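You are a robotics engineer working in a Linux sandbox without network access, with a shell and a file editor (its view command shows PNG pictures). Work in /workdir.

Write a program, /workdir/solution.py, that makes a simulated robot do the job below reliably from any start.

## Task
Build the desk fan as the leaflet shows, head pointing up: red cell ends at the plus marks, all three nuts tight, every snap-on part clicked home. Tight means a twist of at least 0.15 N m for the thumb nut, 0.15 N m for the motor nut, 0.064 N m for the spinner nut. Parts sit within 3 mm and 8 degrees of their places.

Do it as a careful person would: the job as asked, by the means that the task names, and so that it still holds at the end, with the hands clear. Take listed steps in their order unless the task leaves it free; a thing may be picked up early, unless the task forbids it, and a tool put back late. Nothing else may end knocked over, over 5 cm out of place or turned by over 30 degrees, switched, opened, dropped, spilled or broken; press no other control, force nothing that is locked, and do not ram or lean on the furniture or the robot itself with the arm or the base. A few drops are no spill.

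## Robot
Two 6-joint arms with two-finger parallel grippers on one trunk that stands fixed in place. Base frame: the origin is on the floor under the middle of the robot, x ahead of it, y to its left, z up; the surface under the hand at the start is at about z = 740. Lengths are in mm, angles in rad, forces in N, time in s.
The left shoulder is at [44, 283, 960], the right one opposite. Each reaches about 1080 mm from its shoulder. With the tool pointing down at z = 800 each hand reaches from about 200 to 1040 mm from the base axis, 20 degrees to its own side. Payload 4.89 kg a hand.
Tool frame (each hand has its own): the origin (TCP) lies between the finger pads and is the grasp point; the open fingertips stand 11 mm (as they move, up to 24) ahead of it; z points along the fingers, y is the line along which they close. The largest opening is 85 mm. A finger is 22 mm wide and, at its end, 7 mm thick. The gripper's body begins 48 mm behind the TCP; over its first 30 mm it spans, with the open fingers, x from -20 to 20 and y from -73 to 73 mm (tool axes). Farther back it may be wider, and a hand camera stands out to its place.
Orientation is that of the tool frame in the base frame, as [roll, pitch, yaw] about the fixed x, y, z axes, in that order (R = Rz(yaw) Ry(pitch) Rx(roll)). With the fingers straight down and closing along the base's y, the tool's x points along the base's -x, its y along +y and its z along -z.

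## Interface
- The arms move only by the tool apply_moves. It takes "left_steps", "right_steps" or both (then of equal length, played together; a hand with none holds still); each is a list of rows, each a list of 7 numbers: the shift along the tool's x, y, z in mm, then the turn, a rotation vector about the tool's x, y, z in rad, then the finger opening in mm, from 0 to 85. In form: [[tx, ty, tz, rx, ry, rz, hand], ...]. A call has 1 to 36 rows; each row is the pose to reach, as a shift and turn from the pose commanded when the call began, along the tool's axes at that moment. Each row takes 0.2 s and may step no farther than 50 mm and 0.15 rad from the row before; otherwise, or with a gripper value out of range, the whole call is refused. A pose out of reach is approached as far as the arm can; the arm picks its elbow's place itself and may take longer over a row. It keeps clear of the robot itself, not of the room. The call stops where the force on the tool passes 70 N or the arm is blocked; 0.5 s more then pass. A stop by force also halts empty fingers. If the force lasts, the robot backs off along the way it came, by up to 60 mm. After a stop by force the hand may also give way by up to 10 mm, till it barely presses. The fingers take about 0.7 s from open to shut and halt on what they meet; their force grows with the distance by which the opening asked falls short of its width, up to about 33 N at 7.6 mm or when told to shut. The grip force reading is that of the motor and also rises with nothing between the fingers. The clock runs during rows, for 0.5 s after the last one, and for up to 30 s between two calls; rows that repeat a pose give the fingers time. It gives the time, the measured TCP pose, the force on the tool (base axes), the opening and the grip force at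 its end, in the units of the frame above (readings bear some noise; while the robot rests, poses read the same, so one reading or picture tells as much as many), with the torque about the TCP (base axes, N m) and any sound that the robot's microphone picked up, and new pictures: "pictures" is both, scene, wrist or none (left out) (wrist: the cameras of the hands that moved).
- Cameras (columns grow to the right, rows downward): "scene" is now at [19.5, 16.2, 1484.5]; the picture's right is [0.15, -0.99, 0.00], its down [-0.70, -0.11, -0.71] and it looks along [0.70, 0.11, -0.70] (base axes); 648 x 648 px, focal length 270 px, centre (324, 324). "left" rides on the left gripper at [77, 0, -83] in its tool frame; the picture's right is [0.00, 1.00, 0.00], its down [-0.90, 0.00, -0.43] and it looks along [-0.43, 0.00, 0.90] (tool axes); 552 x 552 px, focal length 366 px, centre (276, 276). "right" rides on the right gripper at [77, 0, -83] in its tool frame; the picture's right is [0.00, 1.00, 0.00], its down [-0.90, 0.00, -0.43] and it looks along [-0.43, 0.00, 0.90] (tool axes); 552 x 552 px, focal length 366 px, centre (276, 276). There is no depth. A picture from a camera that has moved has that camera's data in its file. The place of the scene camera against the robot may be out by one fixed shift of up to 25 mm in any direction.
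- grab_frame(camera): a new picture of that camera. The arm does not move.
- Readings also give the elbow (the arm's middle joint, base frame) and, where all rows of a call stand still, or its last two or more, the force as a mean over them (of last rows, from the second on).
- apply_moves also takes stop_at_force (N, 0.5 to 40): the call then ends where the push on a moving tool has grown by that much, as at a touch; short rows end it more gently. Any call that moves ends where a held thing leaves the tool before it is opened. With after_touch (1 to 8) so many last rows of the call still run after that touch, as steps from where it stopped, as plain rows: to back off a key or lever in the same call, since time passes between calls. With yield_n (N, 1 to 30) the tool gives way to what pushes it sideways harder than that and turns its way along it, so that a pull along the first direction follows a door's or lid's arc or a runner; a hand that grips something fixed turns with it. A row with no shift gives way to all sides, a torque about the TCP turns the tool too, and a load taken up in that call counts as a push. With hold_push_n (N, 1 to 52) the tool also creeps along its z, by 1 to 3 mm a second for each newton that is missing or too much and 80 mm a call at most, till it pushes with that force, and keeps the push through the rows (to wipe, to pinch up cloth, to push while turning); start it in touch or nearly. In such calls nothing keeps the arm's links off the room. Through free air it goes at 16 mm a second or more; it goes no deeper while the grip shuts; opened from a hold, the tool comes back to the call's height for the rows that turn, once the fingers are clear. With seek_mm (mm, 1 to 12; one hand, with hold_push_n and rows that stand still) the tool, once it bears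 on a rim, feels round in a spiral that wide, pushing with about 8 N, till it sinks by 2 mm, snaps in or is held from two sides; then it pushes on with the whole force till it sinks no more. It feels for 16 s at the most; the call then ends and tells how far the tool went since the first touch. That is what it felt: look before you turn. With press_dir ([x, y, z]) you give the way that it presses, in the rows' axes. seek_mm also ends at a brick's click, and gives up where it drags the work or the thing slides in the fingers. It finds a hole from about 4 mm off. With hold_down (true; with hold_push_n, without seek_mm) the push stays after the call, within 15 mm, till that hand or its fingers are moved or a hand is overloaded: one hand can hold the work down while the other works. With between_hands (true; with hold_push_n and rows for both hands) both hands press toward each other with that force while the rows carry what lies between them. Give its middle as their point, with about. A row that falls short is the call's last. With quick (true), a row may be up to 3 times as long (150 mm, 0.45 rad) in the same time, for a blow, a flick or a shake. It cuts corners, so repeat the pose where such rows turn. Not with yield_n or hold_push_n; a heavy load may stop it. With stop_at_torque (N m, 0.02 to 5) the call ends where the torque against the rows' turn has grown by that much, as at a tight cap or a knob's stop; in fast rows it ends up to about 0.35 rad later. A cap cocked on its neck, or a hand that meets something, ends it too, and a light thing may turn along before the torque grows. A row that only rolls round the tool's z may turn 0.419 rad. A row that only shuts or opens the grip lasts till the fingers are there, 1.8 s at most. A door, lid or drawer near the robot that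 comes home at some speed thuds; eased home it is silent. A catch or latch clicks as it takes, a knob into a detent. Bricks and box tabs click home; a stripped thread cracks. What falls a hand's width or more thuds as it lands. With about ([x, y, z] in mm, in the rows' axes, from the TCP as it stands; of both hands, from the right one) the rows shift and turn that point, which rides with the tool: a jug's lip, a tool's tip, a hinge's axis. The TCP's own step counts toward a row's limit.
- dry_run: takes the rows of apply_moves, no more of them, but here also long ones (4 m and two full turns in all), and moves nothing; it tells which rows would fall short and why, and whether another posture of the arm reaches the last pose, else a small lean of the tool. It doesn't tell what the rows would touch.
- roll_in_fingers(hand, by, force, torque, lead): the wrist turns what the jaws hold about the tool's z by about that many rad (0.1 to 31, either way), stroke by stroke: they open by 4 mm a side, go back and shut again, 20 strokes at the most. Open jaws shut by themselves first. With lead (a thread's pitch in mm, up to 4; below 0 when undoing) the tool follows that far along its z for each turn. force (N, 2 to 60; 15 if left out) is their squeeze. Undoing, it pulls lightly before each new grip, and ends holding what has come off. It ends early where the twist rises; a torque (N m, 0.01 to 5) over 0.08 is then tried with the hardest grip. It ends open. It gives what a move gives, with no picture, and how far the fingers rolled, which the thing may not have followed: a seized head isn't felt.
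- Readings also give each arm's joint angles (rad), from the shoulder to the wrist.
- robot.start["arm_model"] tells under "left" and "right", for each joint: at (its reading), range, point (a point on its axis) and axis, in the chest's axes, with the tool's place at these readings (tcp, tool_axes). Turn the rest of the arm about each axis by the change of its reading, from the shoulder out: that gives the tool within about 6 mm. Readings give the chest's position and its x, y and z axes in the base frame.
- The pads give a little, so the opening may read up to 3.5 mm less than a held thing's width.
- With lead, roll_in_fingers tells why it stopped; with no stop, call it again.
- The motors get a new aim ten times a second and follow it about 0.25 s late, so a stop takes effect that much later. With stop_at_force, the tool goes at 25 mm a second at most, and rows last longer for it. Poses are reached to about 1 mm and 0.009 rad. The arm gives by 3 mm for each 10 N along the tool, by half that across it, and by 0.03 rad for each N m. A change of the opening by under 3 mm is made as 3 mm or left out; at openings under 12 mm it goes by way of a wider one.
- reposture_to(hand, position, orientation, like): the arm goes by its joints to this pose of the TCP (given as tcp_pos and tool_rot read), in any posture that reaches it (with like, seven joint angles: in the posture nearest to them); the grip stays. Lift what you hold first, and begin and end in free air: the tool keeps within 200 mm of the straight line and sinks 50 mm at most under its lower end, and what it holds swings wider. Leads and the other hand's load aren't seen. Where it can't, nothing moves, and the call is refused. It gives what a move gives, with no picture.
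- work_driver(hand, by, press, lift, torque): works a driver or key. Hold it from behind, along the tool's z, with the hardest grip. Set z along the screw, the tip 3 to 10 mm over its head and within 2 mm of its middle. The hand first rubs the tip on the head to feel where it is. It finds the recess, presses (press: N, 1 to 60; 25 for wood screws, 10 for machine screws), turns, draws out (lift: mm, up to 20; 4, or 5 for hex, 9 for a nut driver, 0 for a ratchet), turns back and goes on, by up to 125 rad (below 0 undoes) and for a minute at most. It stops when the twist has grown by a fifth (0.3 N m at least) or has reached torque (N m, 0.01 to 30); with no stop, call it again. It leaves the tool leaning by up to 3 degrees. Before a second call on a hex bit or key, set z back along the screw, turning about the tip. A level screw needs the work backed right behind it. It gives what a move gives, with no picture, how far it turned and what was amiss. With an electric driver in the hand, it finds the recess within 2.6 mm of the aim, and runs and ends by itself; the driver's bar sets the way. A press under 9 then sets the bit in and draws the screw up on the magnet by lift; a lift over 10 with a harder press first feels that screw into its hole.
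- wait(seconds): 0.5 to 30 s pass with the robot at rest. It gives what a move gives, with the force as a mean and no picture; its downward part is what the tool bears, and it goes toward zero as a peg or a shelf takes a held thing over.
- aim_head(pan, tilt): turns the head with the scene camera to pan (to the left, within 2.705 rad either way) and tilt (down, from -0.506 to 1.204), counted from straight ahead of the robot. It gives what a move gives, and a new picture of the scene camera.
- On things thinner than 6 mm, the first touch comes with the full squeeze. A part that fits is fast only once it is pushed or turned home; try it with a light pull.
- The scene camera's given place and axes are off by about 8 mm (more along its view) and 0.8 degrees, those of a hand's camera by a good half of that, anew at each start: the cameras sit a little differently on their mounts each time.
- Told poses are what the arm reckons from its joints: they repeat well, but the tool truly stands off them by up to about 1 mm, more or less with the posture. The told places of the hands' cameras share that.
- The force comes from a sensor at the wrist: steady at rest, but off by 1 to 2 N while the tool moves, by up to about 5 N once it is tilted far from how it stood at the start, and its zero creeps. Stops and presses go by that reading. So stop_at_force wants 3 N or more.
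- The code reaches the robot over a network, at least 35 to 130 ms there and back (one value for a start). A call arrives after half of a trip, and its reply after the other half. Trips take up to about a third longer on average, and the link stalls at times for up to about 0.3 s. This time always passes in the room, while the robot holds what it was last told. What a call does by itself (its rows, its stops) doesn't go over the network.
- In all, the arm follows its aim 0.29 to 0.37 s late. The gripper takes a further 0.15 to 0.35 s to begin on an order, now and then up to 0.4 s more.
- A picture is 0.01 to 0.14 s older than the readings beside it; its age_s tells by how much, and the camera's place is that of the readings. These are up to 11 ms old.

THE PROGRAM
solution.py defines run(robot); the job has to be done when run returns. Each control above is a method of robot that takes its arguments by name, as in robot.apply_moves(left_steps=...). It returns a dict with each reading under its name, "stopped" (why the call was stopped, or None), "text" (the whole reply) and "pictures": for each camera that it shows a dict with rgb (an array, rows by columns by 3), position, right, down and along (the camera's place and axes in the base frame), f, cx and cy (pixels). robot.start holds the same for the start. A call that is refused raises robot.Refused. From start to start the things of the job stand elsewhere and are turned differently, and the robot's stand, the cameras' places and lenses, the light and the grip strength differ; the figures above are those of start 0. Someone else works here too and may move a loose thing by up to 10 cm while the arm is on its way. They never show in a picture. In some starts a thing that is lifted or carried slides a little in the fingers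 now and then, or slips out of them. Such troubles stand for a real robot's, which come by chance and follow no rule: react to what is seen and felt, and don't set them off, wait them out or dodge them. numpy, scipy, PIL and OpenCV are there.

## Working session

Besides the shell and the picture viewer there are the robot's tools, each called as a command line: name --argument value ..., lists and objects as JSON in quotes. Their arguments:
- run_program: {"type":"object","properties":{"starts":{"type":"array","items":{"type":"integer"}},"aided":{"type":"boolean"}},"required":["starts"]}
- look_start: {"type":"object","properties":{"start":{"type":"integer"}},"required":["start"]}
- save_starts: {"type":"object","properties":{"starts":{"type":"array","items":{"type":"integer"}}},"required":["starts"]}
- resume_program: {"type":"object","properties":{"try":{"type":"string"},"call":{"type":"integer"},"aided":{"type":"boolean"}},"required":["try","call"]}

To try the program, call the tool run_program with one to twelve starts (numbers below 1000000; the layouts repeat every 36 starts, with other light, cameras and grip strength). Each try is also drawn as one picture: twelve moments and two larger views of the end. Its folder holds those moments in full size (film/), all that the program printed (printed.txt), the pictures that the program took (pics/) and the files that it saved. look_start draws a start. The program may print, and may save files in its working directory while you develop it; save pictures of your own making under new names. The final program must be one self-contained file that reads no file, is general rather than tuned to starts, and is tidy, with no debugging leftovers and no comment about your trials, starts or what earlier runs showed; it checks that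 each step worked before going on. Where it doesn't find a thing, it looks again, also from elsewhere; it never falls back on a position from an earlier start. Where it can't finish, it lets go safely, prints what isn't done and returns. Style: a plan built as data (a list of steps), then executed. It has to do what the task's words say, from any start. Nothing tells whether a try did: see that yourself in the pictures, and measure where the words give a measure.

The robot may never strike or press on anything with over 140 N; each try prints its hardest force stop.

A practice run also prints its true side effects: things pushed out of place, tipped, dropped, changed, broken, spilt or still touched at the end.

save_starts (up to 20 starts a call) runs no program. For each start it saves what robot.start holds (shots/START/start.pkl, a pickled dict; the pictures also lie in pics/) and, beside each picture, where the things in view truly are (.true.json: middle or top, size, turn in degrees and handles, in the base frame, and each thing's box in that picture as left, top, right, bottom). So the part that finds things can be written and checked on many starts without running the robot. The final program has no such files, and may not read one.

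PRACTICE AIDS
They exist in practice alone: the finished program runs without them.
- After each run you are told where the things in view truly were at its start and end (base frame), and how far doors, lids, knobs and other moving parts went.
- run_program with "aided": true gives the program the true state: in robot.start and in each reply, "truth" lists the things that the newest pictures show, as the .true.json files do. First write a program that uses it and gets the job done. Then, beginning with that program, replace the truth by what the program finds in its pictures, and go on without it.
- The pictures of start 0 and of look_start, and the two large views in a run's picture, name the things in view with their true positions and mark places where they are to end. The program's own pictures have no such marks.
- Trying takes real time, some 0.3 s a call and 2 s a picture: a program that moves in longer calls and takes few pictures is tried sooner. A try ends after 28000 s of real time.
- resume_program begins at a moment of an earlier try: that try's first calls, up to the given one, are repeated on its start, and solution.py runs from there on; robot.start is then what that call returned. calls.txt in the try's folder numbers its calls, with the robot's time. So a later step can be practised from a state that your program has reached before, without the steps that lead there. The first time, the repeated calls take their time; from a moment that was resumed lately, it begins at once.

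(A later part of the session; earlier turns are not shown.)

```bash
cd /workdir && cat src/g_room.py src/i_plan.py dev/hooks.py dev/build.sh dev/lg.sh dev/dv.py
```

```text
# --------------------------------------------------------------------------- room to move, and ways to take hold

FINGERTIPS = Grip(0, 0)


def crowding(clearance):
    return 8 / (clearance + 1.2) - 0.6 if clearance > -0.6 else math.inf


def arms_apart(a, b):
    """The room between two sets of balls."""
    return (np.linalg.norm(a[0][:, None] - b[0], axis=2) - a[1][:, None] - b[1]).min()


@dataclass
class Choice:
    """Which arm holds a thing how, and where it sets it down."""
    cost: float
    taking: float           # the part of the cost that comes of where the thing lies
    arm: Arm
    thing: Thing
    width: float
    hold: np.ndarray        # the tool's pose in the thing's frame
    place: np.ndarray


class Bench:
    """The things on the table, and the room that they leave."""

    def __init__(self, arms, things=()):
        self.arms, self.things = arms, list(things)
        self.places, self.inland = np.zeros((0, 2)), np.zeros(0)    # places on the table, and how far from its edge

    def map_table(self, chart):
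        inland = ndimage.distance_transform_edt(np.pad(chart.bench, 1))[1:-1:4, 1:-1:4] * chart.STEP
        self.places, self.inland = chart.low + 4 * chart.STEP * np.argwhere(inland)[:, ::-1], inland[inland > 0]

    def other(self, arm):
        return self.arms[arm is self.arms[0]]

    def standing(self):
        return [thing for thing in self.things if all(thing is not arm.load for arm in self.arms)]

    def fan(self):
        return [thing for thing in self.things if thing.fitted]

    def loose(self, kind=None):
        return [thing for thing in self.standing() if not thing.fitted and kind in (None, thing.kind)]

    def fitted(self, kind):
        return next(thing for thing in self.fan() if thing.kind is kind)

    def missing(self):
        return [kind for kind in KINDS for _ in range(kind.count - sum(t.kind is kind for t in self.things))]

    def around(self, thing):
        """The solids that may hide some of the thing."""
        return [other.solid for other in self.standing() if other is not thing
                and math.dist(other.position[:2], thing.position[:2]) < other.kind.radius + thing.kind.radius + 90]

    def top(self, things):
        return max([thing.position[2] + thing.kind.height for thing in things if thing.kind is not LEAFLET] + [TABLE_Z])

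    def clearance(self, shape, pose, but=None, enough=12.0):
        """How far the shape at this pose is from the things, up to what is enough."""
        (low, high), back, best = shape.extent, inv(pose), enough
        middle, size = apply(pose, (low + high) / 2), np.linalg.norm(high - low) / 2 + enough
        for thing in self.standing():
            if thing is not but and math.dist(thing.position[:2], middle[:2]) < size + 1.3 * thing.kind.radius:
                points = apply(back @ thing.pose, thing.kind.shape.cloud)
                points = points[((points > low - best) & (points < high + best)).all(1)]
                best = min(best, shape.distance(points).min(initial=best))
        return best

    def arm_clearance(self, arm, pose, other_pose):
        """How far the arm is from the other arm and from the leaflet."""
        centres, radii = arm.balls(pose)
        limbs = slice(-len(HAND_BALLS))
        return min([arms_apart((centres, radii), self.other(arm).balls(other_pose))]
                   + [(t.distance(centres[limbs]) - radii[limbs]).min() for t in self.loose(LEAFLET)])

    def clear(self, arm, pose, margin):
        """Whether the arm, with its fingers as they are or will be and with its load, has room at this pose."""
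        return (all(self.clearance(shape, pose @ local, None, margin) >= margin for shape, local in arm.solids())
                and self.arm_clearance(arm, pose, self.other(arm).pose) >= margin - 15)

    def clear_over(self, arm, pose, floor=TABLE_Z):
        """The lowest pose over this one at which the hand has room and is above the floor with its load."""
        lowest = min(apply(pose @ local, shape.cloud)[:, 2].min() for shape, local in arm.solids())
        for by in max(0, floor - lowest) + np.arange(0, 200, 8):
            if self.clear(arm, arm.within_reach(raised(pose, by)), 12):
                return raised(pose, by)
        raise Trouble(f"the {arm.name} hand has no room")

    def route(self, arm, goal):
        """The lowest way up, across and down on which the hand and its load keep clear of everything."""
        start, floor = arm.pose, self.top(self.loose()) + 10
        low = max(self.clear_over(arm, pose, floor)[2, 3] for pose in (start, goal))
        for margin, height, bulge in product((11, 4), np.arange(low, max(low + 1, 1070), 16), (0, 120)):
            a, b = (arm.within_reach(raised(pose, height - pose[2, 3])) for pose in (start, goal))
            if all(self.clear(arm, pose, margin) for pose in arm.path(a, b, 15, bulge)):
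                up, down = arm.column(start, start[2, 3], height, 30), arm.column(goal, height, goal[2, 3], 30)
                return up + up[-1:] + arm.path(a, b, 45, bulge) + [b for _ in down[:1]] + down
        raise Trouble(f"the {arm.name} arm has no clear way")

    def ease(self, arm, pose, width, spreads, but):
        """The cost of taking hold or letting go at this pose, and the best opening for it."""
        strain = arm.strain(pose)
        if strain == math.inf or self.arm_clearance(arm, pose, self.other(arm).home) < 10:
            return math.inf, width + spreads[-1]
        strain += crowding(self.clearance(hand_shapes(round(width))[0], pose, but)) / 2
        best = math.inf, width + spreads[-1]
        for spread in spreads:
            if strain + 14 / spread < best[0]:
                cost = sum(crowding(self.clearance(shape, pose, but)) for shape in hand_shapes(round(width + spread)))
                best = min(best, (strain + cost + 14 / spread, width + spread))
        return best

    def taking(self, arm, pose, width, thing):
        return self.ease(arm, pose, width, (15, 10, 6), thing)

    def leaving(self, arm, pose, width, thing):
        return self.ease(arm, pose, width, (11, 7, 4), thing)

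    def choose(self, things, places, leans=LEANS, fitting=True):
        """The easiest way to bring one of the things to one of the places, if there is one."""
        options, best, limit, known = [], None, math.inf, {}
        for arm, thing in product(self.arms, things):
            for grip in (grip for grip in thing.kind.grips if grip.fitting or not fitting):
                for yaw, offset, lean in product(grip.yaws, grip.offsets, leans):
                    hold = grip.pose(yaw, offset, lean)
                    own = 5 * abs(lean) + 0.1 * (abs(offset) - min(map(abs, grip.offsets)))
                    options.append((own + arm.strain(thing.pose @ hold), own, arm, thing, grip.width, hold))
        for least, own, arm, thing, width, hold in sorted(options, key=lambda option: option[0]):
            if least + 2.3 >= limit or not places:
                break
            ends = []
            for place in places:
                key = arm, thing, width, (np.round(place @ hold, 2) + 0.0).tobytes()
                if key not in known:
                    known[key] = self.leaving(arm, place @ hold, width, thing)[0]
                ends.append(known[key])
            if least + min(ends) + 0.9 < limit and self.holds_clear(thing.kind, width, hold):
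                taking = own + self.taking(arm, thing.pose @ hold, width, thing)[0]
                if taking + min(ends) < limit:
                    limit = taking + min(ends)
                    best = Choice(limit, taking, arm, thing, width, hold, places[np.argmin(ends)])
        return best

    @staticmethod
    def holds_clear(kind, width, hold):
        """Whether only the pads meet the thing in this hold."""
        points = apply(inv(hold), kind.shape.cloud)
        return all(hand_shapes(round(width + spread))[1].distance(points).min() > 0.8 for spread in (0, 15))

    def spare_places(self, thing, arms):
        """Poses on free stretches of the table, well within the arms' reach, at which the thing could be set down."""
        points = [apply(t.pose, t.kind.shape.cloud[::3])[:, :2] for t in self.standing() if t is not thing]
        beside_fan = np.linalg.norm(self.places - self.fitted(BASE).position[:2], axis=1) - 115
        room = np.min([cKDTree(np.vstack(points)).query(self.places)[0], self.inland + 10, beside_fan], axis=0)
        room, way = room - thing.kind.radius, np.linalg.norm(self.places - thing.position[:2], axis=1)
        merit = np.minimum(room, 55) - 0.02 * way
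        for arm in arms:
            reach = np.linalg.norm(self.places - arm.shoulder[:2], axis=1)
            merit -= 0.5 * np.maximum(np.maximum(reach - 810, 450 - reach), 0)
        merit[room < 8] = -math.inf
        poses = []
        while len(poses) < 16 and merit.max(initial=-math.inf) > -math.inf:
            spot = self.places[merit.argmax()]
            merit[np.linalg.norm(self.places - spot, axis=1) < 100] = -math.inf
            poses += [upright(*spot, TABLE_Z, yaw_of(thing.pose) + yaw) for yaw in ANY_YAW[::3]]
        return poses

    def detour(self, thing, places, leans):
        """The easiest way to a spare place from which the thing can be brought to one of the places, with both costs."""
        ways = []
        for arms in (self.arms[:1], self.arms[1:], self.arms):
            first = self.choose([thing], self.spare_places(thing, arms), fitting=False)
            if first:
                moved = Thing(thing.kind, first.place)
                then = Bench(self.arms, [moved] + [t for t in self.things if t is not thing]).choose([moved], places, leans)
                ways += [(first, then)] * bool(then)
        return min(ways, key=lambda way: way[0].cost + way[1].cost, default=(None, None))

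    def presses(self, things):
        """For each arm one of the two things, and the pose in which its shut fingertips push it down."""
        options = {(arm, thing): [] for arm, thing in product(self.arms, things)}
        for (arm, thing), yaw, lean in product(options, ANY_YAW, (0.17, 0.35, 0.52)):
            pose = raised(levelled(thing.pose), thing.kind.height) @ FINGERTIPS.pose(yaw, 6.5, lean)
            cost = 5 * lean + arm.strain(pose)
            if cost < math.inf and self.arm_clearance(arm, pose, self.other(arm).home) > 10:
                cost += sum(crowding(self.clearance(shape, pose, thing)) for shape in hand_shapes(0))
                options[arm, thing].append((cost, arm.balls(pose), (arm, thing, pose)))
        pairs = [(a[0] + b[0] + 20 * crowding(min(arms_apart(a[1], b[1]), 60)), a[2], b[2])
                 for order in (things, things[::-1]) for a, b in product(*(options[k] for k in zip(self.arms, order)))]
        cost, *pair = min(pairs, key=lambda p: p[0], default=(math.inf,))
        if cost == math.inf:
            raise Trouble("the hands have no room to push side by side")
        return pair


# --------------------------------------------------------------------------- the plan

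@dataclass(eq=False)
class Step:
    name: str
    skill: object
    arguments: tuple = ()


def fitting(name, skill, *seat, **more):
    return Step(name, skill, (Seat(*seat, **more),))


CAP_SEATS = tuple(Seat(CAP, YOKE, upright(side * 86, 0, 74), 9, 1.5) for side in SIDES)
PIN_SEATS = tuple(Seat(PIN, DOMED_GUARD, upright(0, side * 83.15, -3.6), 11.5, 5) for side in SIDES)

FOOT = [
    fitting("ballast", Job.lay, BALLAST, BASE, upright(0, 42, 6), 8),
    fitting("first cell", Job.lay, CELL, BASE, upright(37, 0, 6, math.pi / 2), 7, 2.5),
    fitting("second cell", Job.lay, CELL, BASE, upright(-37, 0, 6, math.pi / 2), 7, 2.5),
    fitting("speed board", Job.snap, BOARD, BASE, upright(0, -43, 12.2), 5, 1),
    fitting("deck", Job.snap, DECK, BASE, upright(0, 0, 25.6), 17.5, 2.8),
    fitting("speed knob", Job.snap, KNOB, DECK, upright(0, -43, 8.4), 9, 1.3),
]
HEAD = [
    fitting("yoke", Job.lay, YOKE, DECK, upright(0, 0, 16.2), 23),
    fitting("thumb nut", Job.screw, THUMB_NUT, DECK, upright(0, 0, 23.6), 16, 8.5, twist=0.15),
    fitting("motor guard", Job.lay, MOTOR_GUARD, YOKE, upright(0, 0, 33.5), 11),
    Step("first pivot cap", Job.lay, CAP_SEATS[:1]),
    Step("second pivot cap", Job.lay, CAP_SEATS[1:]),
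    Step("pivot caps pushed home", Job.press_home, CAP_SEATS),
    fitting("motor", Job.lay, MOTOR, MOTOR_GUARD, upright(0, 0, 3.5), 21),
    fitting("motor nut", Job.screw, MOTOR_NUT, MOTOR_GUARD, upright(0, 0, 18.5), 8, 4.5, twist=0.15),
    fitting("rotor", Job.lay, ROTOR, MOTOR_GUARD, upright(0, 0, 37.7), 34),
    fitting("spinner nut", Job.screw, SPINNER_NUT, MOTOR_GUARD, upright(0, 0, 59.3), 12, 7.5, twist=0.064),
    fitting("domed guard", Job.lay, DOMED_GUARD, MOTOR_GUARD, upright(0, 0, 54.5), 4),
    Step("first push pin", Job.lay, PIN_SEATS[:1]),
    Step("second push pin", Job.lay, PIN_SEATS[1:]),
    Step("push pins pushed home", Job.press_home, PIN_SEATS),
    fitting("hub plug", Job.snap, PLUG, DOMED_GUARD, upright(0, 0, 29), 8.3, 4),
]
PLAN = [
    Step("parts found", Job.find_parts),
    *(Step(f"{hand} camera trued up", Job.true_up, (hand,)) for hand in HANDS[::-1]),
    *FOOT,
    Step("far parts fetched", Job.make_way, tuple(dict.fromkeys(seat for step in HEAD for seat in step.arguments))),
    *HEAD,
]
TRIES = 5


def run(robot):
    cv2.setNumThreads(1)
    robot = Logged(robot)  # DEV
    job, left, failures = Job(robot), list(PLAN), Counter()
    left = restore(job) or left  # DEV
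    while left and failures[left[0]] < TRIES:
        step = left[0]
        checkpoint(job, step)  # DEV
        try:
            step.skill(job, *step.arguments)
            left.pop(0)
        except Trouble as trouble:
            print(f"{step.name}: {trouble}.")
            failures[step] += 1
            try:
                job.recover()
            except Trouble as trouble:
                print(f"While freeing the hands: {trouble}.")
    for arm in job.arms:
        job.eyes.park(arm)
    print("Not done: " + ", ".join(step.name for step in left) + "." if left else "The fan is built.")


# ---- dev hooks (never in the final file)
import pickle, time, os, json, resource
np.set_printoptions(precision=2, suppress=True, linewidth=200)
DEVS = dict(n=0, t=0.0, k=0, robot=None)
import builtins
def log(*xs, **k):
    if os.getcwd().startswith('/tmp/fk'): return builtins.print(*xs)
    with open('log.txt', 'a') as f: builtins.print(*xs, file=f)
def print(*xs, **k):
    if not os.getcwd().startswith('/tmp/fk'): log('>>', *xs)
    builtins.print(*xs, flush=True)
def P(T): return f'({T[0,3]:.1f},{T[1,3]:.1f},{T[2,3]:.1f} y{math.degrees(yaw_of(T)):.1f} t{math.degrees(tilt_of(T)):.1f})'
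def delta(T, fit): return f'{(fit.pose-T)[:3,3]} r{np.degrees(rotvec(fit.pose[:3,:3]@T[:3,:3].T)).round(1)} s{fit.share:.2f}/{fit.count}'
def forces(a): return f'F{a.reading("force")} T{a.reading("ft_torque")}'
def note(*xs):
    out, last = [], None
    for x in xs:
        if isinstance(x, Thing): out.append(x.kind.name + P(x.pose)); last = x
        elif isinstance(x, Fit): out.append(delta(last.pose, x))
        elif isinstance(x, np.ndarray) and x.shape == (4, 4): out.append(P(x))
        elif isinstance(x, (float, np.floating)): out.append(f'{x:.2f}')
        else: out.append(str(x))
    log(f'  [{DEVS["n"]}]', *out)
def keep_views(tag, views):
    os.makedirs('views', exist_ok=True)
    pickle.dump([(tag, dict(jpg=cv2.imencode('.png', v.rgb)[1], f=v.f, centre=v.centre, told=v.told, tool=v.tool, opening=v.opening, correction=v.correction,
                            grip=v.riders[1][1] if len(v.riders) > 1 else None)) for v in views] + [('things', DEVS['things']())], open(f'views/{DEVS["n"]:04d}_{tag.replace(" ","_")}.pkl', 'wb'))
class Logged:
    def __init__(s, robot): s._r = robot; s.start = robot.start; s.Refused = robot.Refused; DEVS['robot'] = s
    def __getattr__(s, name):
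        f = getattr(s._r, name)
        def g(**kw):
            r = f(**kw); DEVS['n'] += 1; DEVS['t'] = r.get('t', DEVS['t'])
            ex = [l for l in r['text'].split('\n') if l and not l.startswith(('t:', 'left_', 'right_', 'chest', 'head pan')) and 'by as much as was asked' not in l and 'joints allow' not in l] if name != 'grab_frame' else []
            if ex: log(f'  [{DEVS["n"]}] !', ' | '.join(ex)[:300], flush=True)
            if r.get('truth'): DEVS['truth'] = r['truth']
            return r
        return g
def dump_things(job): return [(t.kind.name, t.pose, t.fitted, t.fast) for t in job.bench.things]
SEATS = list(dict.fromkeys(a for s in PLAN for a in s.arguments if isinstance(a, Seat)))
def checkpoint(job, step):
    T = job.bench.things; DEVS['things'] = lambda: dump_things(job)
    st = dict(n=DEVS['n'], step=step.name, things=dump_things(job), places=job.bench.places, inland=job.bench.inland,
              arms=[(a.correction, a.asked) for a in job.arms], seated={SEATS.index(s): T.index(t) for s, t in job.seated.items()})
    os.makedirs('states', exist_ok=True); pickle.dump(st, open(f'states/{DEVS["n"]:04d}.pkl', 'wb'))
    log(f'== {step.name} @{DEVS["n"]} t={DEVS["t"]:.0f} cpu={time.process_time():.0f} mem={resource.getrusage(0).ru_maxrss>>10} {time.strftime("%H:%M")}', flush=True)
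def restore(job):
    if not os.path.exists('/workdir/dev/resume.txt') or job.link.reply.get('t', 0) < 1: return None
    st = pickle.load(open(open('/workdir/dev/resume.txt').read().strip(), 'rb')); K = {k.name: k for k in KINDS}; DEVS['n'] = st['n']
    job.bench.things = [Thing(K[k], *r) for k, *r in st['things']]; job.bench.places, job.bench.inland = st['places'], st['inland']
    for a, (c, asked) in zip(job.arms, st['arms']): a.correction, a.asked = c, asked
    job.seated = {SEATS[i]: job.bench.things[j] for i, j in st['seated'].items()}
    return PLAN[[s.name for s in PLAN].index(st['step']):]
#!/bin/bash
# build.sh: dev build (with hooks); build.sh final: the clean file
cd /workdir; cat src/[a-z]_*.py dev/hooks.py > dev/fan.py
if [ "$1" = final ]; then cat src/[a-z]_*.py | grep -v '# DEV$' > solution.py; else cp dev/fan.py solution.py; fi
#!/bin/bash
# lg.sh RUN START from-pattern [lines]
grep -v "! [a-z]* joints allow[^|]*$" /workdir/runs/$1_start$2/log.txt | sed 's/[a-z]* joints allow[^]]*\]//; s/  */ /g; s/\[ /[/g' | grep -v " stock " | awk -v p="$3" 'f||$0~p{f=1;print}' | head -${4:-40} | cut -c1-${5:-190}
import sys,pickle; sys.path.insert(0,'/workdir/dev')
from fan import *
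from PIL import Image, ImageDraw
from mont import mont
np.set_printoptions(precision=2, suppress=True, linewidth=170)
def mk(d):
    t=d['told']; p=dict(rgb=d['rgb'],f=d['f'],cx=d['centre'][0]+.5,cy=d['centre'][1]+.5,right=t[:3,0],down=t[:3,1],along=t[:3,2],position=t[:3,3])
    return View(p,d['tool'],d['opening'],d['correction'])
def load(path): return [(t,mk(d)) for t,d in pickle.load(open(path,'rb'))]
def survey(n): return [v for t,v in load(f'/workdir/runs/009_start{n}/views.pkl')]
CAM={'left':frame([-0.98,-.33,7],rot([-6.5e-3,1.5e-3,13.3e-3])),'right':frame([.9,.5,13.7],rot([5.5e-3,-7.5e-3,1.1e-3]))}
def shots(r):
    from xb import MOUNT
    out=[]
    for i,p in enumerate(pickle.load(open(f'/workdir/runs/{r}_start3/shots.pkl','rb'))):
        h=p.get('hand','left' if i<33 else 'right'); v=View(p,np.eye(4),p['widths'][h] if 'widths' in p else 85,CAM[h]); v.tool=v.told@inv(MOUNT); out.append((p['name'],v))
    return out
def P(T): return f'({T[0,3]:.1f},{T[1,3]:.1f},{T[2,3]:.1f}) yaw {math.degrees(yaw_of(T)):.1f} tilt {math.degrees(tilt_of(T)):.1f}'
def overlay(view,items,S=2,gamma=1):
    im=Image.fromarray((255*(view.rgb/255.)**gamma).astype(np.uint8)).resize((552*S,552*S),Image.LANCZOS); d=ImageDraw.Draw(im)
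    for shape,pose,col in items:
        pts,_,_=visible_edges(view,shape,pose,[])
        for u,v in (view.project(apply(pose,pts))+.5)*S: d.ellipse([u-1,v-1,u+1,v+1],fill=col)
    return im
def ortho(v,pose,z,half,res=.2,gamma=1):
    g=np.arange(-half,half,res); X,Y=np.meshgrid(g,-g); px=v.project(apply(pose,np.stack([X,Y,0*X+z],-1))).astype(np.float32)
    im=Image.fromarray((255*(cv2.remap(v.rgb,px[...,0],px[...,1],cv2.INTER_CUBIC)/255.)**gamma).astype(np.uint8)); d=ImageDraw.Draw(im)
    for k in range(-int(half//10)*10,int(half),10):
        u=(k+half)/res; d.line([u,0,u,8],fill='yellow'); d.text((u+2,8),str(k),fill='yellow'); w=(half-k)/res; d.line([0,w,8,w],fill='yellow'); d.text((10,w-5),str(k),fill='yellow')
    return im
import glob
KK={k.name:k for k in KINDS}
def kept(run,start,n):
    f=sorted(glob.glob(f'/workdir/runs/{run}_start{start}/views/{n:04d}_*.pkl'))[0]; L=pickle.load(open(f,'rb')); V=[]
    for t,d in L[:-1]:
        d['rgb']=cv2.imdecode(d['jpg'],-1); v=mk(d); v.grip=d['grip']; V.append(v)
    return V,[Thing(KK[k],*r) for k,*r in L[-1][1]]
def crop(v,items,centre,half=150,S=3,gamma=1):
    im=overlay(v,items,S,gamma); u,w=(v.project(np.array(centre,float))+.5)*S; return im.crop((int(u-half*S),int(w-half*S),int(u+half*S),int(w+half*S)))
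def row(ims,path,cols=None):
    cols=cols or len(ims); w,h=max(i.width for i in ims),max(i.height for i in ims); M=Image.new('RGB',(w*cols,h*-(-len(ims)//cols)))
    for k,i in enumerate(ims): M.paste(i,(k%cols*w,k//cols*h))
    M.save('/workdir/view/'+path)
```

```bash
cd /workdir && cat src/h_job.py dev/fake.py
```

```text
# --------------------------------------------------------------------------- looking

TABLE_CORNERS = (390, -640), (1220, 820)
SURVEYS = ((0.0, 0.0), (0.7, 0.5), (-0.7, -0.4))    # the tool's yaw, and how far the stations are shifted
ROLLS = (-1.4, 0.0, 1.4)


class Eyes:
    """Carries the hands' cameras about and keeps the bench true to what they see."""

    def __init__(self, bench):
        self.bench, self.fan_views = bench, {}      # views of the fan as it now is, by arm

    def park(self, arm):
        if gap(arm.pose, arm.home)[0] > 5:
            arm.run_through(self.bench.route(arm, arm.home))

    def go(self, arm, goal):
        self.park(self.bench.other(arm))
        arm.run_through(self.bench.route(arm, goal))

    def views_from(self, arm, poses):
        arm.asked, views = 85.0, []
        self.park(self.bench.other(arm))
        for pose in poses:
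            self.go(arm, self.bench.clear_over(arm, pose))
            views.append(arm.view())
        return views

    def look_down(self, arm, place, height, rolls=ROLLS):
        """Views of a place from above, with the wrist rolled differently."""
        middle = arm.facing((*place[:2], height))
        rolls = sorted(rolls, reverse=bool(arm.posture(arm.pose).roll < 0))
        return self.views_from(arm, [middle @ turned(z=roll) for roll in rolls])

    def refit(self, thing, views, span=3.0, height=0.5, tilt=0.003):
        """Fits the thing within the span of where it is thought to be; gives the fit and its merit."""
        kind, blockers, shifts = thing.kind, self.bench.around(thing), ladder(span, 0.8)
        turns = about_z(ladder(3 / kind.radius, 1 / kind.radius) if kind.period else [0])
        poses = pose_grid(thing.pose, shifts, shifts, ladder(height, 1.0) if height > 1 else [0], turns)
        fit = search(kind.shape, poses, views, kind.leeway(5, height, tilt), blockers, 2, thing.pose)
        return fit, merit_of(kind, fit, views, blockers)

    def take_stock(self, views, things, corners):
        """Checks that these things are where they were, and looks for all that are missing between the corners."""
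        for thing in things:
            near = nearest_views(views, thing.pose, thing.kind)
            fit, merit = self.refit(thing, near, height=1.0) if near else (None, 0)
            note('stock', thing, fit, merit)  # DEV
            if merit > 0.3:
                thing.pose = fit.pose
            elif near and fit.count > 40:
                self.bench.things.remove(thing)
        chart = Chart(views, *corners)
        if self.bench.missing():
            self.bench.things += find_things(chart, self.bench.missing(), self.bench.things)
            note('missing', [k.name for k in self.bench.missing()])  # DEV
        for base in self.bench.loose(BASE):
            base.fitted = True
        return chart

    def survey(self, wanted):
        """Looks over the whole table, again from elsewhere while things of the wanted kinds are missing."""
        for yaw, shift in SURVEYS:
            views = []
            for arm, ys in zip(self.bench.arms, ((130, 390, 650), (-110, -370))):
                stations = [(x, y) for k, y in enumerate(ys) for x in (520, 690, 860)[::(-1) ** k]]
                views += self.views_from(arm, [upright(x - 60 * abs(shift), y + 200 * shift, 990, yaw) @ DOWN
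                                               for x, y in stations])
            keep_views('survey', views)  # DEV
            self.bench.map_table(self.take_stock(views, self.bench.loose(), TABLE_CORNERS))
            if not set(wanted) & set(self.bench.missing()):
                return

    def look_at(self, arm, thing):
        """Finds the thing and its neighbours anew from close by; gives the views."""
        place = thing.position[:2]
        views = self.look_down(arm, place, max(thing.position[2] + thing.kind.height + 65, TABLE_Z + 105), (-1.2, 1.2))
        keep_views('at_' + thing.kind.name, views)  # DEV
        near = [t for t in self.bench.loose() if t.kind is not LEAFLET
                and math.dist(t.position[:2], place) < t.kind.radius + thing.kind.radius + 45]
        self.take_stock(views, near, (place - 150, place + 150))
        if thing not in self.bench.things:
            raise Trouble(f"the {thing.kind.name} is no longer where it was")
        if thing.kind.period == TURN:
            thing.pose = best_turn(thing.kind, Fit(thing.pose, 0, 0, None), views, self.bench.around(thing)).pose
        return views

    def shift_fan(self, part, pose):
        change = levelled(pose) @ inv(levelled(part.pose))
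        for thing in self.bench.fan():
            thing.pose = change @ thing.pose
        part.pose = levelled(pose)

    def look_at_fan(self, arm, kind):
        """Finds the fan anew by one of its parts, as this arm sees it; gives the views."""
        part = self.bench.fitted(kind)
        for height, span in ((70, 5), (150, 110), (70, 5)):
            if arm not in self.fan_views:
                self.fan_views[arm] = self.look_down(arm, part.position, self.bench.top(self.bench.fan()) + height)
                keep_views('fan_' + kind.name, self.fan_views[arm])  # DEV
            fit = self.refit(part, self.fan_views[arm], span, 1.0)[0]
            note('fan', part, fit)  # DEV
            if fit.share > 0.4:
                self.shift_fan(part, fit.pose)
                if span < 10:
                    return self.fan_views[arm]
            self.fan_views.clear()
        raise Trouble(f"the {kind.name} is not to be seen")

    def true_up(self, arm):
        """Finds how the camera sits on the hand, by looking at one large thing from several sides."""
        things = [thing for thing in self.bench.things if thing.kind in (BASE, MOTOR_GUARD, DOMED_GUARD)]
        thing = min(things, key=lambda t: math.dist(t.position[:2], arm.shoulder[:2]) - 150 * (t.kind is BASE))
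        middle = arm.facing(thing.position + 125 * UP)
        views = self.views_from(arm, [middle @ frame(shift) @ turned(z=roll) for shift, roll in (
            ((0, 0, 0), -1.4), ((0, 60, 0), 0), ((40, 0, -65), 0), ((0, -60, 0), 0), ((0, 0, 0), 1.4))])
        keep_views('true_up', views)  # DEV
        poses = [self.refit(thing, [view], 7, 3, 0.01)[0].pose for view in views]
        correction, fit = camera_from_turns(views, thing.kind.shape, poses)
        note('camera', arm.name, thing, fit, correction[:3, 3], 1e3 * rotvec(correction), 'was', arm.correction[:3, 3], 1e3 * rotvec(arm.correction))  # DEV
        if fit.share < 0.6:
            self.look_at_fan(arm, BASE) if thing.fitted else self.look_at(arm, thing)
            raise Trouble(f"the views of the {thing.kind.name} do not agree")
        arm.correction, thing.pose = correction, levelled(fit.pose)

    def look_at_load(self, arm, freshly_taken=False):
        """Finds how the load sits in the fingers; gives the view."""
        view, kind = arm.view(), arm.load.kind
        keep_views('load_' + kind.name, [view])  # DEV
        own, turn = [view.from_tool()], 0.02 * bool(kind.period)
        fit = refine(kind.shape, arm.grip, own, [0.6, 0.3, 0.3, 0.005, 0.01, turn], reaches=(3, 2, 1.5, 1.5))
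        poses = pose_grid(arm.grip, ladder(7, 0.7), [0], ladder(4.9, 0.7) + 3.5, [(0, a, 0) for a in ladder(0.25, 0.05)])
        slid = search(kind.shape, poses, own, [2, 0.3, 2, 0.005, 0.05, turn], expected=arm.grip)
        note('load', arm.load.kind.name, delta(arm.grip, fit), '| wide', delta(arm.grip, slid), 'w', arm.opening)  # DEV
        if slid.share > fit.share + 0.15:
            print(f"The {kind.name} has slid in the fingers.")
            arm.grip = slid.pose
        elif freshly_taken:
            arm.grip = fit.pose
        view.riders[1] = kind.shape, arm.grip
        return view


# --------------------------------------------------------------------------- handling

WIND = 2.65     # how far the wrist rolls to either side when it turns a nut


@dataclass(eq=False)
class Seat:
    """Where a part belongs on another."""
    kind: Kind
    parent: Kind
    pose: np.ndarray        # in the parent's frame
    entry: float            # the height over it at which the part begins to engage
    slack: float = 0.0      # the height over it at which the part may rest till it is pushed or turned home
    twist: float = 0.0      # that makes a nut tight

    @property
    def leans(self):
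        return (0,) if self.twist else LEANS

    def places(self, bench):
        yaws = np.arange(0, TURN - 0.1, self.kind.period) if self.kind.period else ANY_YAW
        return [levelled(bench.fitted(self.parent).pose) @ self.pose @ turned(z=yaw) for yaw in yaws]


class Job:
    """The skills that the steps of the plan call for."""

    def __init__(self, robot):
        self.link = Link(robot)
        self.arms = [Arm(self.link, name) for name in HANDS]
        self.bench = Bench(self.arms)
        self.eyes = Eyes(self.bench)
        self.seated = {}

    def find_parts(self):
        for arm in self.arms:
            arm.correction = camera_from_pads(arm.view())[0]
        self.eyes.survey([kind for kind in KINDS if kind is not LEAFLET])
        if not self.bench.fan():
            raise Trouble("the base is not to be seen")

    def true_up(self, hand):
        self.eyes.true_up(self.arms[HANDS.index(hand)])

    def take(self, choice):
        arm, thing, name = choice.arm, choice.thing, choice.thing.kind.name
        note('take', arm.name, thing, f'cost {choice.cost:.1f} taking {choice.taking:.1f} lean {math.degrees(tilt_of(choice.hold @ DOWN)):.0f} w {choice.width}')  # DEV
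        self.eyes.look_at(arm, thing)
        goal = thing.pose @ choice.hold
        cost, arm.asked = self.bench.taking(arm, goal, choice.width, thing)
        if cost == math.inf:
            raise Trouble(f"there is no room to take the {name} that way")
        self.eyes.go(arm, self.bench.clear_over(arm, goal, self.bench.top(self.bench.loose()) + 10))
        if arm.descend(raised(goal, 12)) or arm.descend(goal, 2.0, 4.0):
            raise Trouble(f"the fingers met something on their way to the {name}")
        arm.move(goal)
        off = (inv(arm.pose) @ goal)[:3, 3] * [1, 0, 1]
        width = arm.fingers(0)
        note('gripped', width, 'off', off, 'open', cost, forces(arm))  # DEV
        if not -3.5 < width - choice.width < 1.5:
            raise Trouble(f"the fingers did not close on the {name}")
        arm.load, arm.width, arm.grip = thing, width, shifted(inv(choice.hold), off)
        arm.rise(40)
        self.eyes.look_at_load(arm, freshly_taken=True)

    def carry(self, arm, place, above):
        """Brings the load over the place, and carefully down to this height over it."""
        goal = place @ inv(arm.grip)
        others = self.bench.loose() + (self.bench.fan() if place[2, 3] > TABLE_Z + 3 else [])
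        self.eyes.go(arm, self.bench.clear_over(arm, raised(goal, above), self.bench.top(others) + 10))
        if arm.descend(raised(goal, above)):
            raise Trouble(f"the {arm.load.kind.name} met something on its way down")

    def let_go(self, arm):
        thing, arm.load = arm.load, None
        thing.pose = arm.pose @ arm.grip
        arm.fingers(self.bench.leaving(arm, arm.pose, arm.width, thing)[1])
        arm.rise(35)

    def set_down(self, arm, place):
        self.carry(arm, place, 14)
        self.eyes.look_at_load(arm)
        arm.descend(raised(place, -4) @ inv(arm.grip), 1.5, 4.0)
        thing = arm.load
        self.let_go(arm)
        note('set down', thing)  # DEV
        thing.pose = upright(*thing.position[:2], TABLE_Z, yaw_of(thing.pose))

    def move_nearer(self, thing, places, leans, choice):
        """Sets the thing down where it can be taken more easily than by that choice; tells whether it did."""
        first, then = self.bench.detour(thing, places, leans)
        if not first or (choice and max(first.taking, then.taking) > choice.taking - 2):
            return False
        self.take(first)
        self.set_down(first.arm, first.place)
        return True

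    def make_way(self, *seats):
        """Rehearses these seats, and fetches the parts that the growing fan would put out of easy reach."""
        twins = {copy.copy(thing): thing for thing in self.bench.things}
        later, awkward = Bench(self.arms, twins), []
        for seat in seats:
            if not later.loose(seat.kind):
                break
            places = seat.places(later)
            choice = later.choose(later.loose(seat.kind), places, seat.leans)
            twin = choice.thing if choice else later.loose(seat.kind)[0]
            if not choice or choice.taking > 6:
                awkward.append((twins[twin], places, seat.leans, choice))
            twin.pose, twin.fitted = places[0], True
        for case in awkward:
            self.move_nearer(*case)

    def fetch(self, seat):
        """Takes a part for the seat; gives the arm that holds it and its place in the parent's frame."""
        if not self.bench.loose(seat.kind):
            self.eyes.survey([seat.kind])
        things, places = self.bench.loose(seat.kind), seat.places(self.bench)
        if not things:
            raise Trouble(f"the {seat.kind.name} is not to be seen")
        choice = self.bench.choose(things, places, seat.leans)
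        if not choice or choice.taking > 6:
            if any(self.move_nearer(thing, places, seat.leans, choice) for thing in ([choice.thing] if choice else things)):
                choice = self.bench.choose(self.bench.loose(seat.kind), places, seat.leans)
        if not choice:
            raise Trouble(f"no hand can take the {seat.kind.name}")
        local = inv(levelled(self.bench.fitted(seat.parent).pose)) @ choice.place
        self.eyes.look_at_fan(choice.arm, seat.parent)
        self.take(choice)
        return choice.arm, local

    def bring(self, seat):
        """Brings a part onto its seat and keeps hold of it; gives the arm and the tool's pose with the part home."""
        arm, local = self.fetch(seat)
        parent = self.bench.fitted(seat.parent)
        self.eyes.fan_views.clear()
        for attempt in range(3):
            self.carry(arm, parent.pose @ local, seat.entry + 9)
            view = self.eyes.look_at_load(arm)
            fit = refine(parent.kind.shape, parent.pose, [view], [0.5, 0.5, 0.2, 0, 0, 0.005], self.bench.around(parent))
            note('seat', parent, fit)  # DEV
            if fit.count > 60 and fit.share < 0.2:
                raise Trouble("the fan is no longer where it was")
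            if fit.count > 60 and fit.share > 0.5:
                self.eyes.shift_fan(parent, fit.pose)
            goal = parent.pose @ local @ inv(arm.grip)
            arm.move(raised(goal, seat.entry + 4))
            arm.descend(raised(goal, -2), 1.0, 3.5)
            note('touch', (arm.pose - goal)[:3, 3], forces(arm))  # DEV
            if arm.pose[2, 3] - goal[2, 3] > seat.slack + 1.5:
                arm.press(6)
                note('pushed', (arm.pose - goal)[:3, 3], forces(arm))  # DEV
            if arm.pose[2, 3] - goal[2, 3] < seat.slack + 1.8:
                return arm, goal
            print(f"The {seat.kind.name} does not go in.")
            arm.rise(seat.entry + 10)
        raise Trouble(f"the {seat.kind.name} does not go in")

    def leave(self, arm, seat):
        """Lets go of a part on its seat, and sees that it stays there."""
        thing = arm.load
        thing.fitted, self.seated[seat] = True, thing
        self.let_go(arm)
        self.check(arm, seat)

    def check(self, arm, seat):
        views, thing = self.eyes.look_at_fan(arm, seat.parent), self.seated[seat]
        fit, merit = self.eyes.refit(thing, views, 2.5, 3.0, 0.05)
        off = inv(self.bench.fitted(seat.parent).pose @ seat.pose) @ fit.pose
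        note('check', thing.kind.name, off, fit.share, fit.count, merit)  # DEV
        thing.pose = fit.pose

    def lay(self, seat):
        self.leave(self.bring(seat)[0], seat)

    def snap(self, seat):
        clicks = self.link.clicks
        arm, goal = self.bring(seat)
        for force in (12, 20, 27, 34):
            if self.link.clicks == clicks:
                arm.press(force)
                note('press', force, (arm.pose - goal)[:3, 3], forces(arm))  # DEV
        arm.press(1.5)
        if self.link.clicks == clicks:
            note('NO CLICK')  # DEV
        arm.load.fast = True
        self.leave(arm, seat)

    def regrip(self, arm, lowest, roll):
        """Opens the fingers, rolls the wrist back and takes hold again; gives the twist that the free hand reads."""
        pose, nut, arm.load = arm.pose, arm.load, None
        arm.fingers(arm.width + 9)
        arm.move(raised(pose, max(0, lowest - pose[2, 3])))
        arm.roll(arm.posture(arm.pose).roll - roll, 0.41)
        zero = arm.twist(8)
        arm.fingers(0)
        arm.load = nut
        return zero

    def screw(self, seat):
        arm, goal = self.bring(seat)
        for stroke in range(14):
            stopped = arm.roll(arm.posture(arm.pose).roll + WIND, 0.15, hold_push_n=5, stop_at_torque=0.62 * seat.twist)
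            note('stroke', stroke, round(arm.posture(arm.pose).roll, 2), (arm.pose - goal)[:3, 3], forces(arm))  # DEV
            zero = self.regrip(arm, goal[2, 3], 1.0 if stopped else WIND)
            if stopped and self.tighten(arm, seat.twist, zero):
                arm.load.fast = True
                return self.leave(arm, seat)
        raise Trouble(f"the {seat.kind.name} does not get tight")

    def tighten(self, arm, twist, zero):
        """Turns on in small steps, pushing the fan onto the table; tells whether the nut took more than that twist."""
        arm.press(12)
        twists = []
        for _ in range(24):
            arm.roll(0.05, 0.05)
            twists.append(arm.twist(4) - zero)
            if twists[-1] > 1.5 * twist + 0.02:
                break
        note('twists', np.round(twists, 3).tolist(), 'zero', zero, forces(arm))  # DEV
        return twists[-1] > 1.5 * twist + 0.02 or np.mean(twists[-8:]) > 1.05 * twist

    def press_home(self, *seats):
        """Pushes two parts on opposite sides of the fan home with both hands, so that it does not tip."""
        pair, clicks = self.bench.presses([self.seated[seat] for seat in seats]), self.link.clicks
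        self.eyes.fan_views.clear()
        for arm in sorted(self.arms, key=lambda arm: -gap(arm.pose, arm.home)[0]):
            self.eyes.park(arm)
        for aside in (110, 0):
            for arm, thing, pose in pair:
                note('presser', arm.name, pose, arms_apart(*(a.balls(p) for a, _, p in pair)))  # DEV
                arm.asked = 0.0
                arm.run_through(self.bench.route(arm, shifted(pose, (0, arm.side * aside, 20))))
        for arm, thing, pose in pair:
            arm.descend(raised(pose, -5), 1.0, 3.5)
            note('touch', (arm.pose - pose)[:3, 3], forces(arm))  # DEV
        reached = []
        for force in (7, 14, 20, 26, 32):
            if self.link.clicks < clicks + 2:
                reached.append(force)
                for arm, thing, pose in pair:
                    arm.press(force)
                    note('press', force, arm.name, (arm.pose - pose)[:3, 3], forces(arm))  # DEV
        for force in [*reached[-2::-1], 1.5]:
            for arm in self.arms:
                arm.press(force, 4)
        for arm in self.arms:
            arm.rise(25)
        for arm in self.arms:
            arm.run_through(self.bench.route(arm, shifted(arm.pose, (0, arm.side * 110, 0))))
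        for seat in seats:
            self.check(self.arms[0], seat)

    def recover(self):
        """Frees the hands: what they hold is set down, and they rise clear."""
        self.eyes.fan_views.clear()
        for arm in self.arms:
            if arm.load:
                places = self.bench.spare_places(arm.load, [arm])
                self.set_down(arm, min(places, key=lambda place: self.bench.leaving(
                    arm, place @ inv(arm.grip), arm.width, arm.load)[0]))
            elif gap(arm.pose, arm.home)[0] > 5:
                if arm.asked == 0 and arm.opening > 2:
                    arm.fingers(arm.opening + 8)
                arm.rise(35)
# kinematic dry run with ideal perception
import sys,time,os; sys.path.insert(0,'/workdir/dev')
import dv, fan
from fan import *
os.makedirs('/tmp/fk',exist_ok=True); os.chdir('/tmp/fk')
K={k.name:k for k in KINDS}
class R:
    class Refused(Exception): pass
    def __init__(s):
        s.T={'left':upright(509,234,998)@DOWN,'right':upright(568,-180,990)@DOWN}; s.w={'left':85,'right':85}; s.t=0; s.tz=0; s.strokes=0; s.start=s.rep(); s.pics=0
    def rep(s,stopped=None,text=''):
        d=dict(stopped=stopped,text=text,t=s.t)
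        for h in HANDS: d.update({h+'_tcp_pos':s.T[h][:3,3],h+'_tool_rot':Rotation.from_matrix(s.T[h][:3,:3]).as_euler('xyz'),h+'_gripper_width':s.w[h],h+'_force':[0,0,0],h+'_ft_torque':[0,0,s.tz]})
        return d
    def wait(s,seconds): s.t+=seconds; return s.rep()
    def grab_frame(s,camera):
        s.pics+=1; T=s.T[camera]@frame((77,0,-83),np.array([[0,1,0],[-.9,0,-.43],[-.43,0,.9]]).T)
        return dict(s.rep(),pictures={camera:dict(rgb=np.zeros((552,552,3),np.uint8),f=366,cx=276,cy=276,position=T[:3,3],right=T[:3,0],down=T[:3,1],along=T[:3,2])})
    def apply_moves(s,left_steps=None,right_steps=None,**o):
        st=None; text=''
        for h,rows in (('left',left_steps),('right',right_steps)):
            if rows is None: continue
            assert 1<=len(rows)<=36,len(rows); last=np.eye(4)
            for r in rows:
                T=frame(r[:3],rot(r[3:6])); d,a=gap(last,T); only=d<1e-6 and abs(r[3])+abs(r[4])<1e-9
                assert d<=50 and a<=(.419 if only else .15),(d,a); last=T
                p=JOB.arms[h=='right'].posture(s.T[h]@T)
                if p.stretch>STRETCH+6 or abs(p.roll)>3.03: print('   !!! posture',p.stretch,p.roll)
            s.T[h]=s.T[h]@last; s.t+=.2*len(rows)+.5
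            if rows[-1][6]>0: s.w[h]=rows[-1][6]; s.tz=0
            elif s.w[h]>0 and not JOB.arms[h=='right'].load: s.w[h]=WIDTH[0] if s.w[h]<80 else 0
            if o.get('stop_at_torque'):
                s.strokes+=1
                if s.strokes%5==0: st='torque'
            elif len(rows)==1 and abs(rows[0][5])>.04: s.tz+=.03
            if o.get('hold_push_n')==20: text='heard: snap'
        return s.rep(st,text)
WIDTH=[0]
def ideal(shape,pose,*a,**k): return Fit(pose,.9,100,np.zeros(6))
fan.refine=ideal; fan.search=lambda shape,poses,views,leeway,blockers=(),tries=3,expected=None: ideal(shape,expected)
fan.merit_of=lambda *a:.9; fan.best_turn=lambda kind,fit,*a: fit; fan.camera_from_pads=lambda v:(np.eye(4),.9); fan.camera_from_turns=lambda v,s,p:(np.eye(4),ideal(s,p[0])); fan.keep_views=lambda *a:None
fan.find_things=lambda chart,wanted,known:[Thing(K[k],T) for k,T in pickle.load(open(f'/workdir/dev/found{N}.pkl','rb'))] if not known else []
_m=Bench.map_table; Bench.map_table=lambda s,c:_m(s,Chart(dv.survey(N),*TABLE_CORNERS))
_t=Job.take
def take(s,c): WIDTH[0]=c.width; _t(s,c)
Job.take=take
_i=Job.__init__
def init(s,r):
    global JOB; JOB=s; _i(s,r)
Job.__init__=init
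_n=fan.note; fan.note=lambda *x: _n(*x) if x[0] in ('set down','presser') or (x[0]=='take' and (V or float(x[3].split()[3])>5)) else None
V=len(sys.argv)==2
if not V: fan.checkpoint=lambda *a:None
for N in map(int,sys.argv[1:]):
    t0=time.process_time(); DEVS['n']=0; r=R(); print('#### start',N); run(r); print(f't {r.t:.0f} calls {DEVS["n"]} pics {r.pics} cpu {time.process_time()-t0:.0f}')
```

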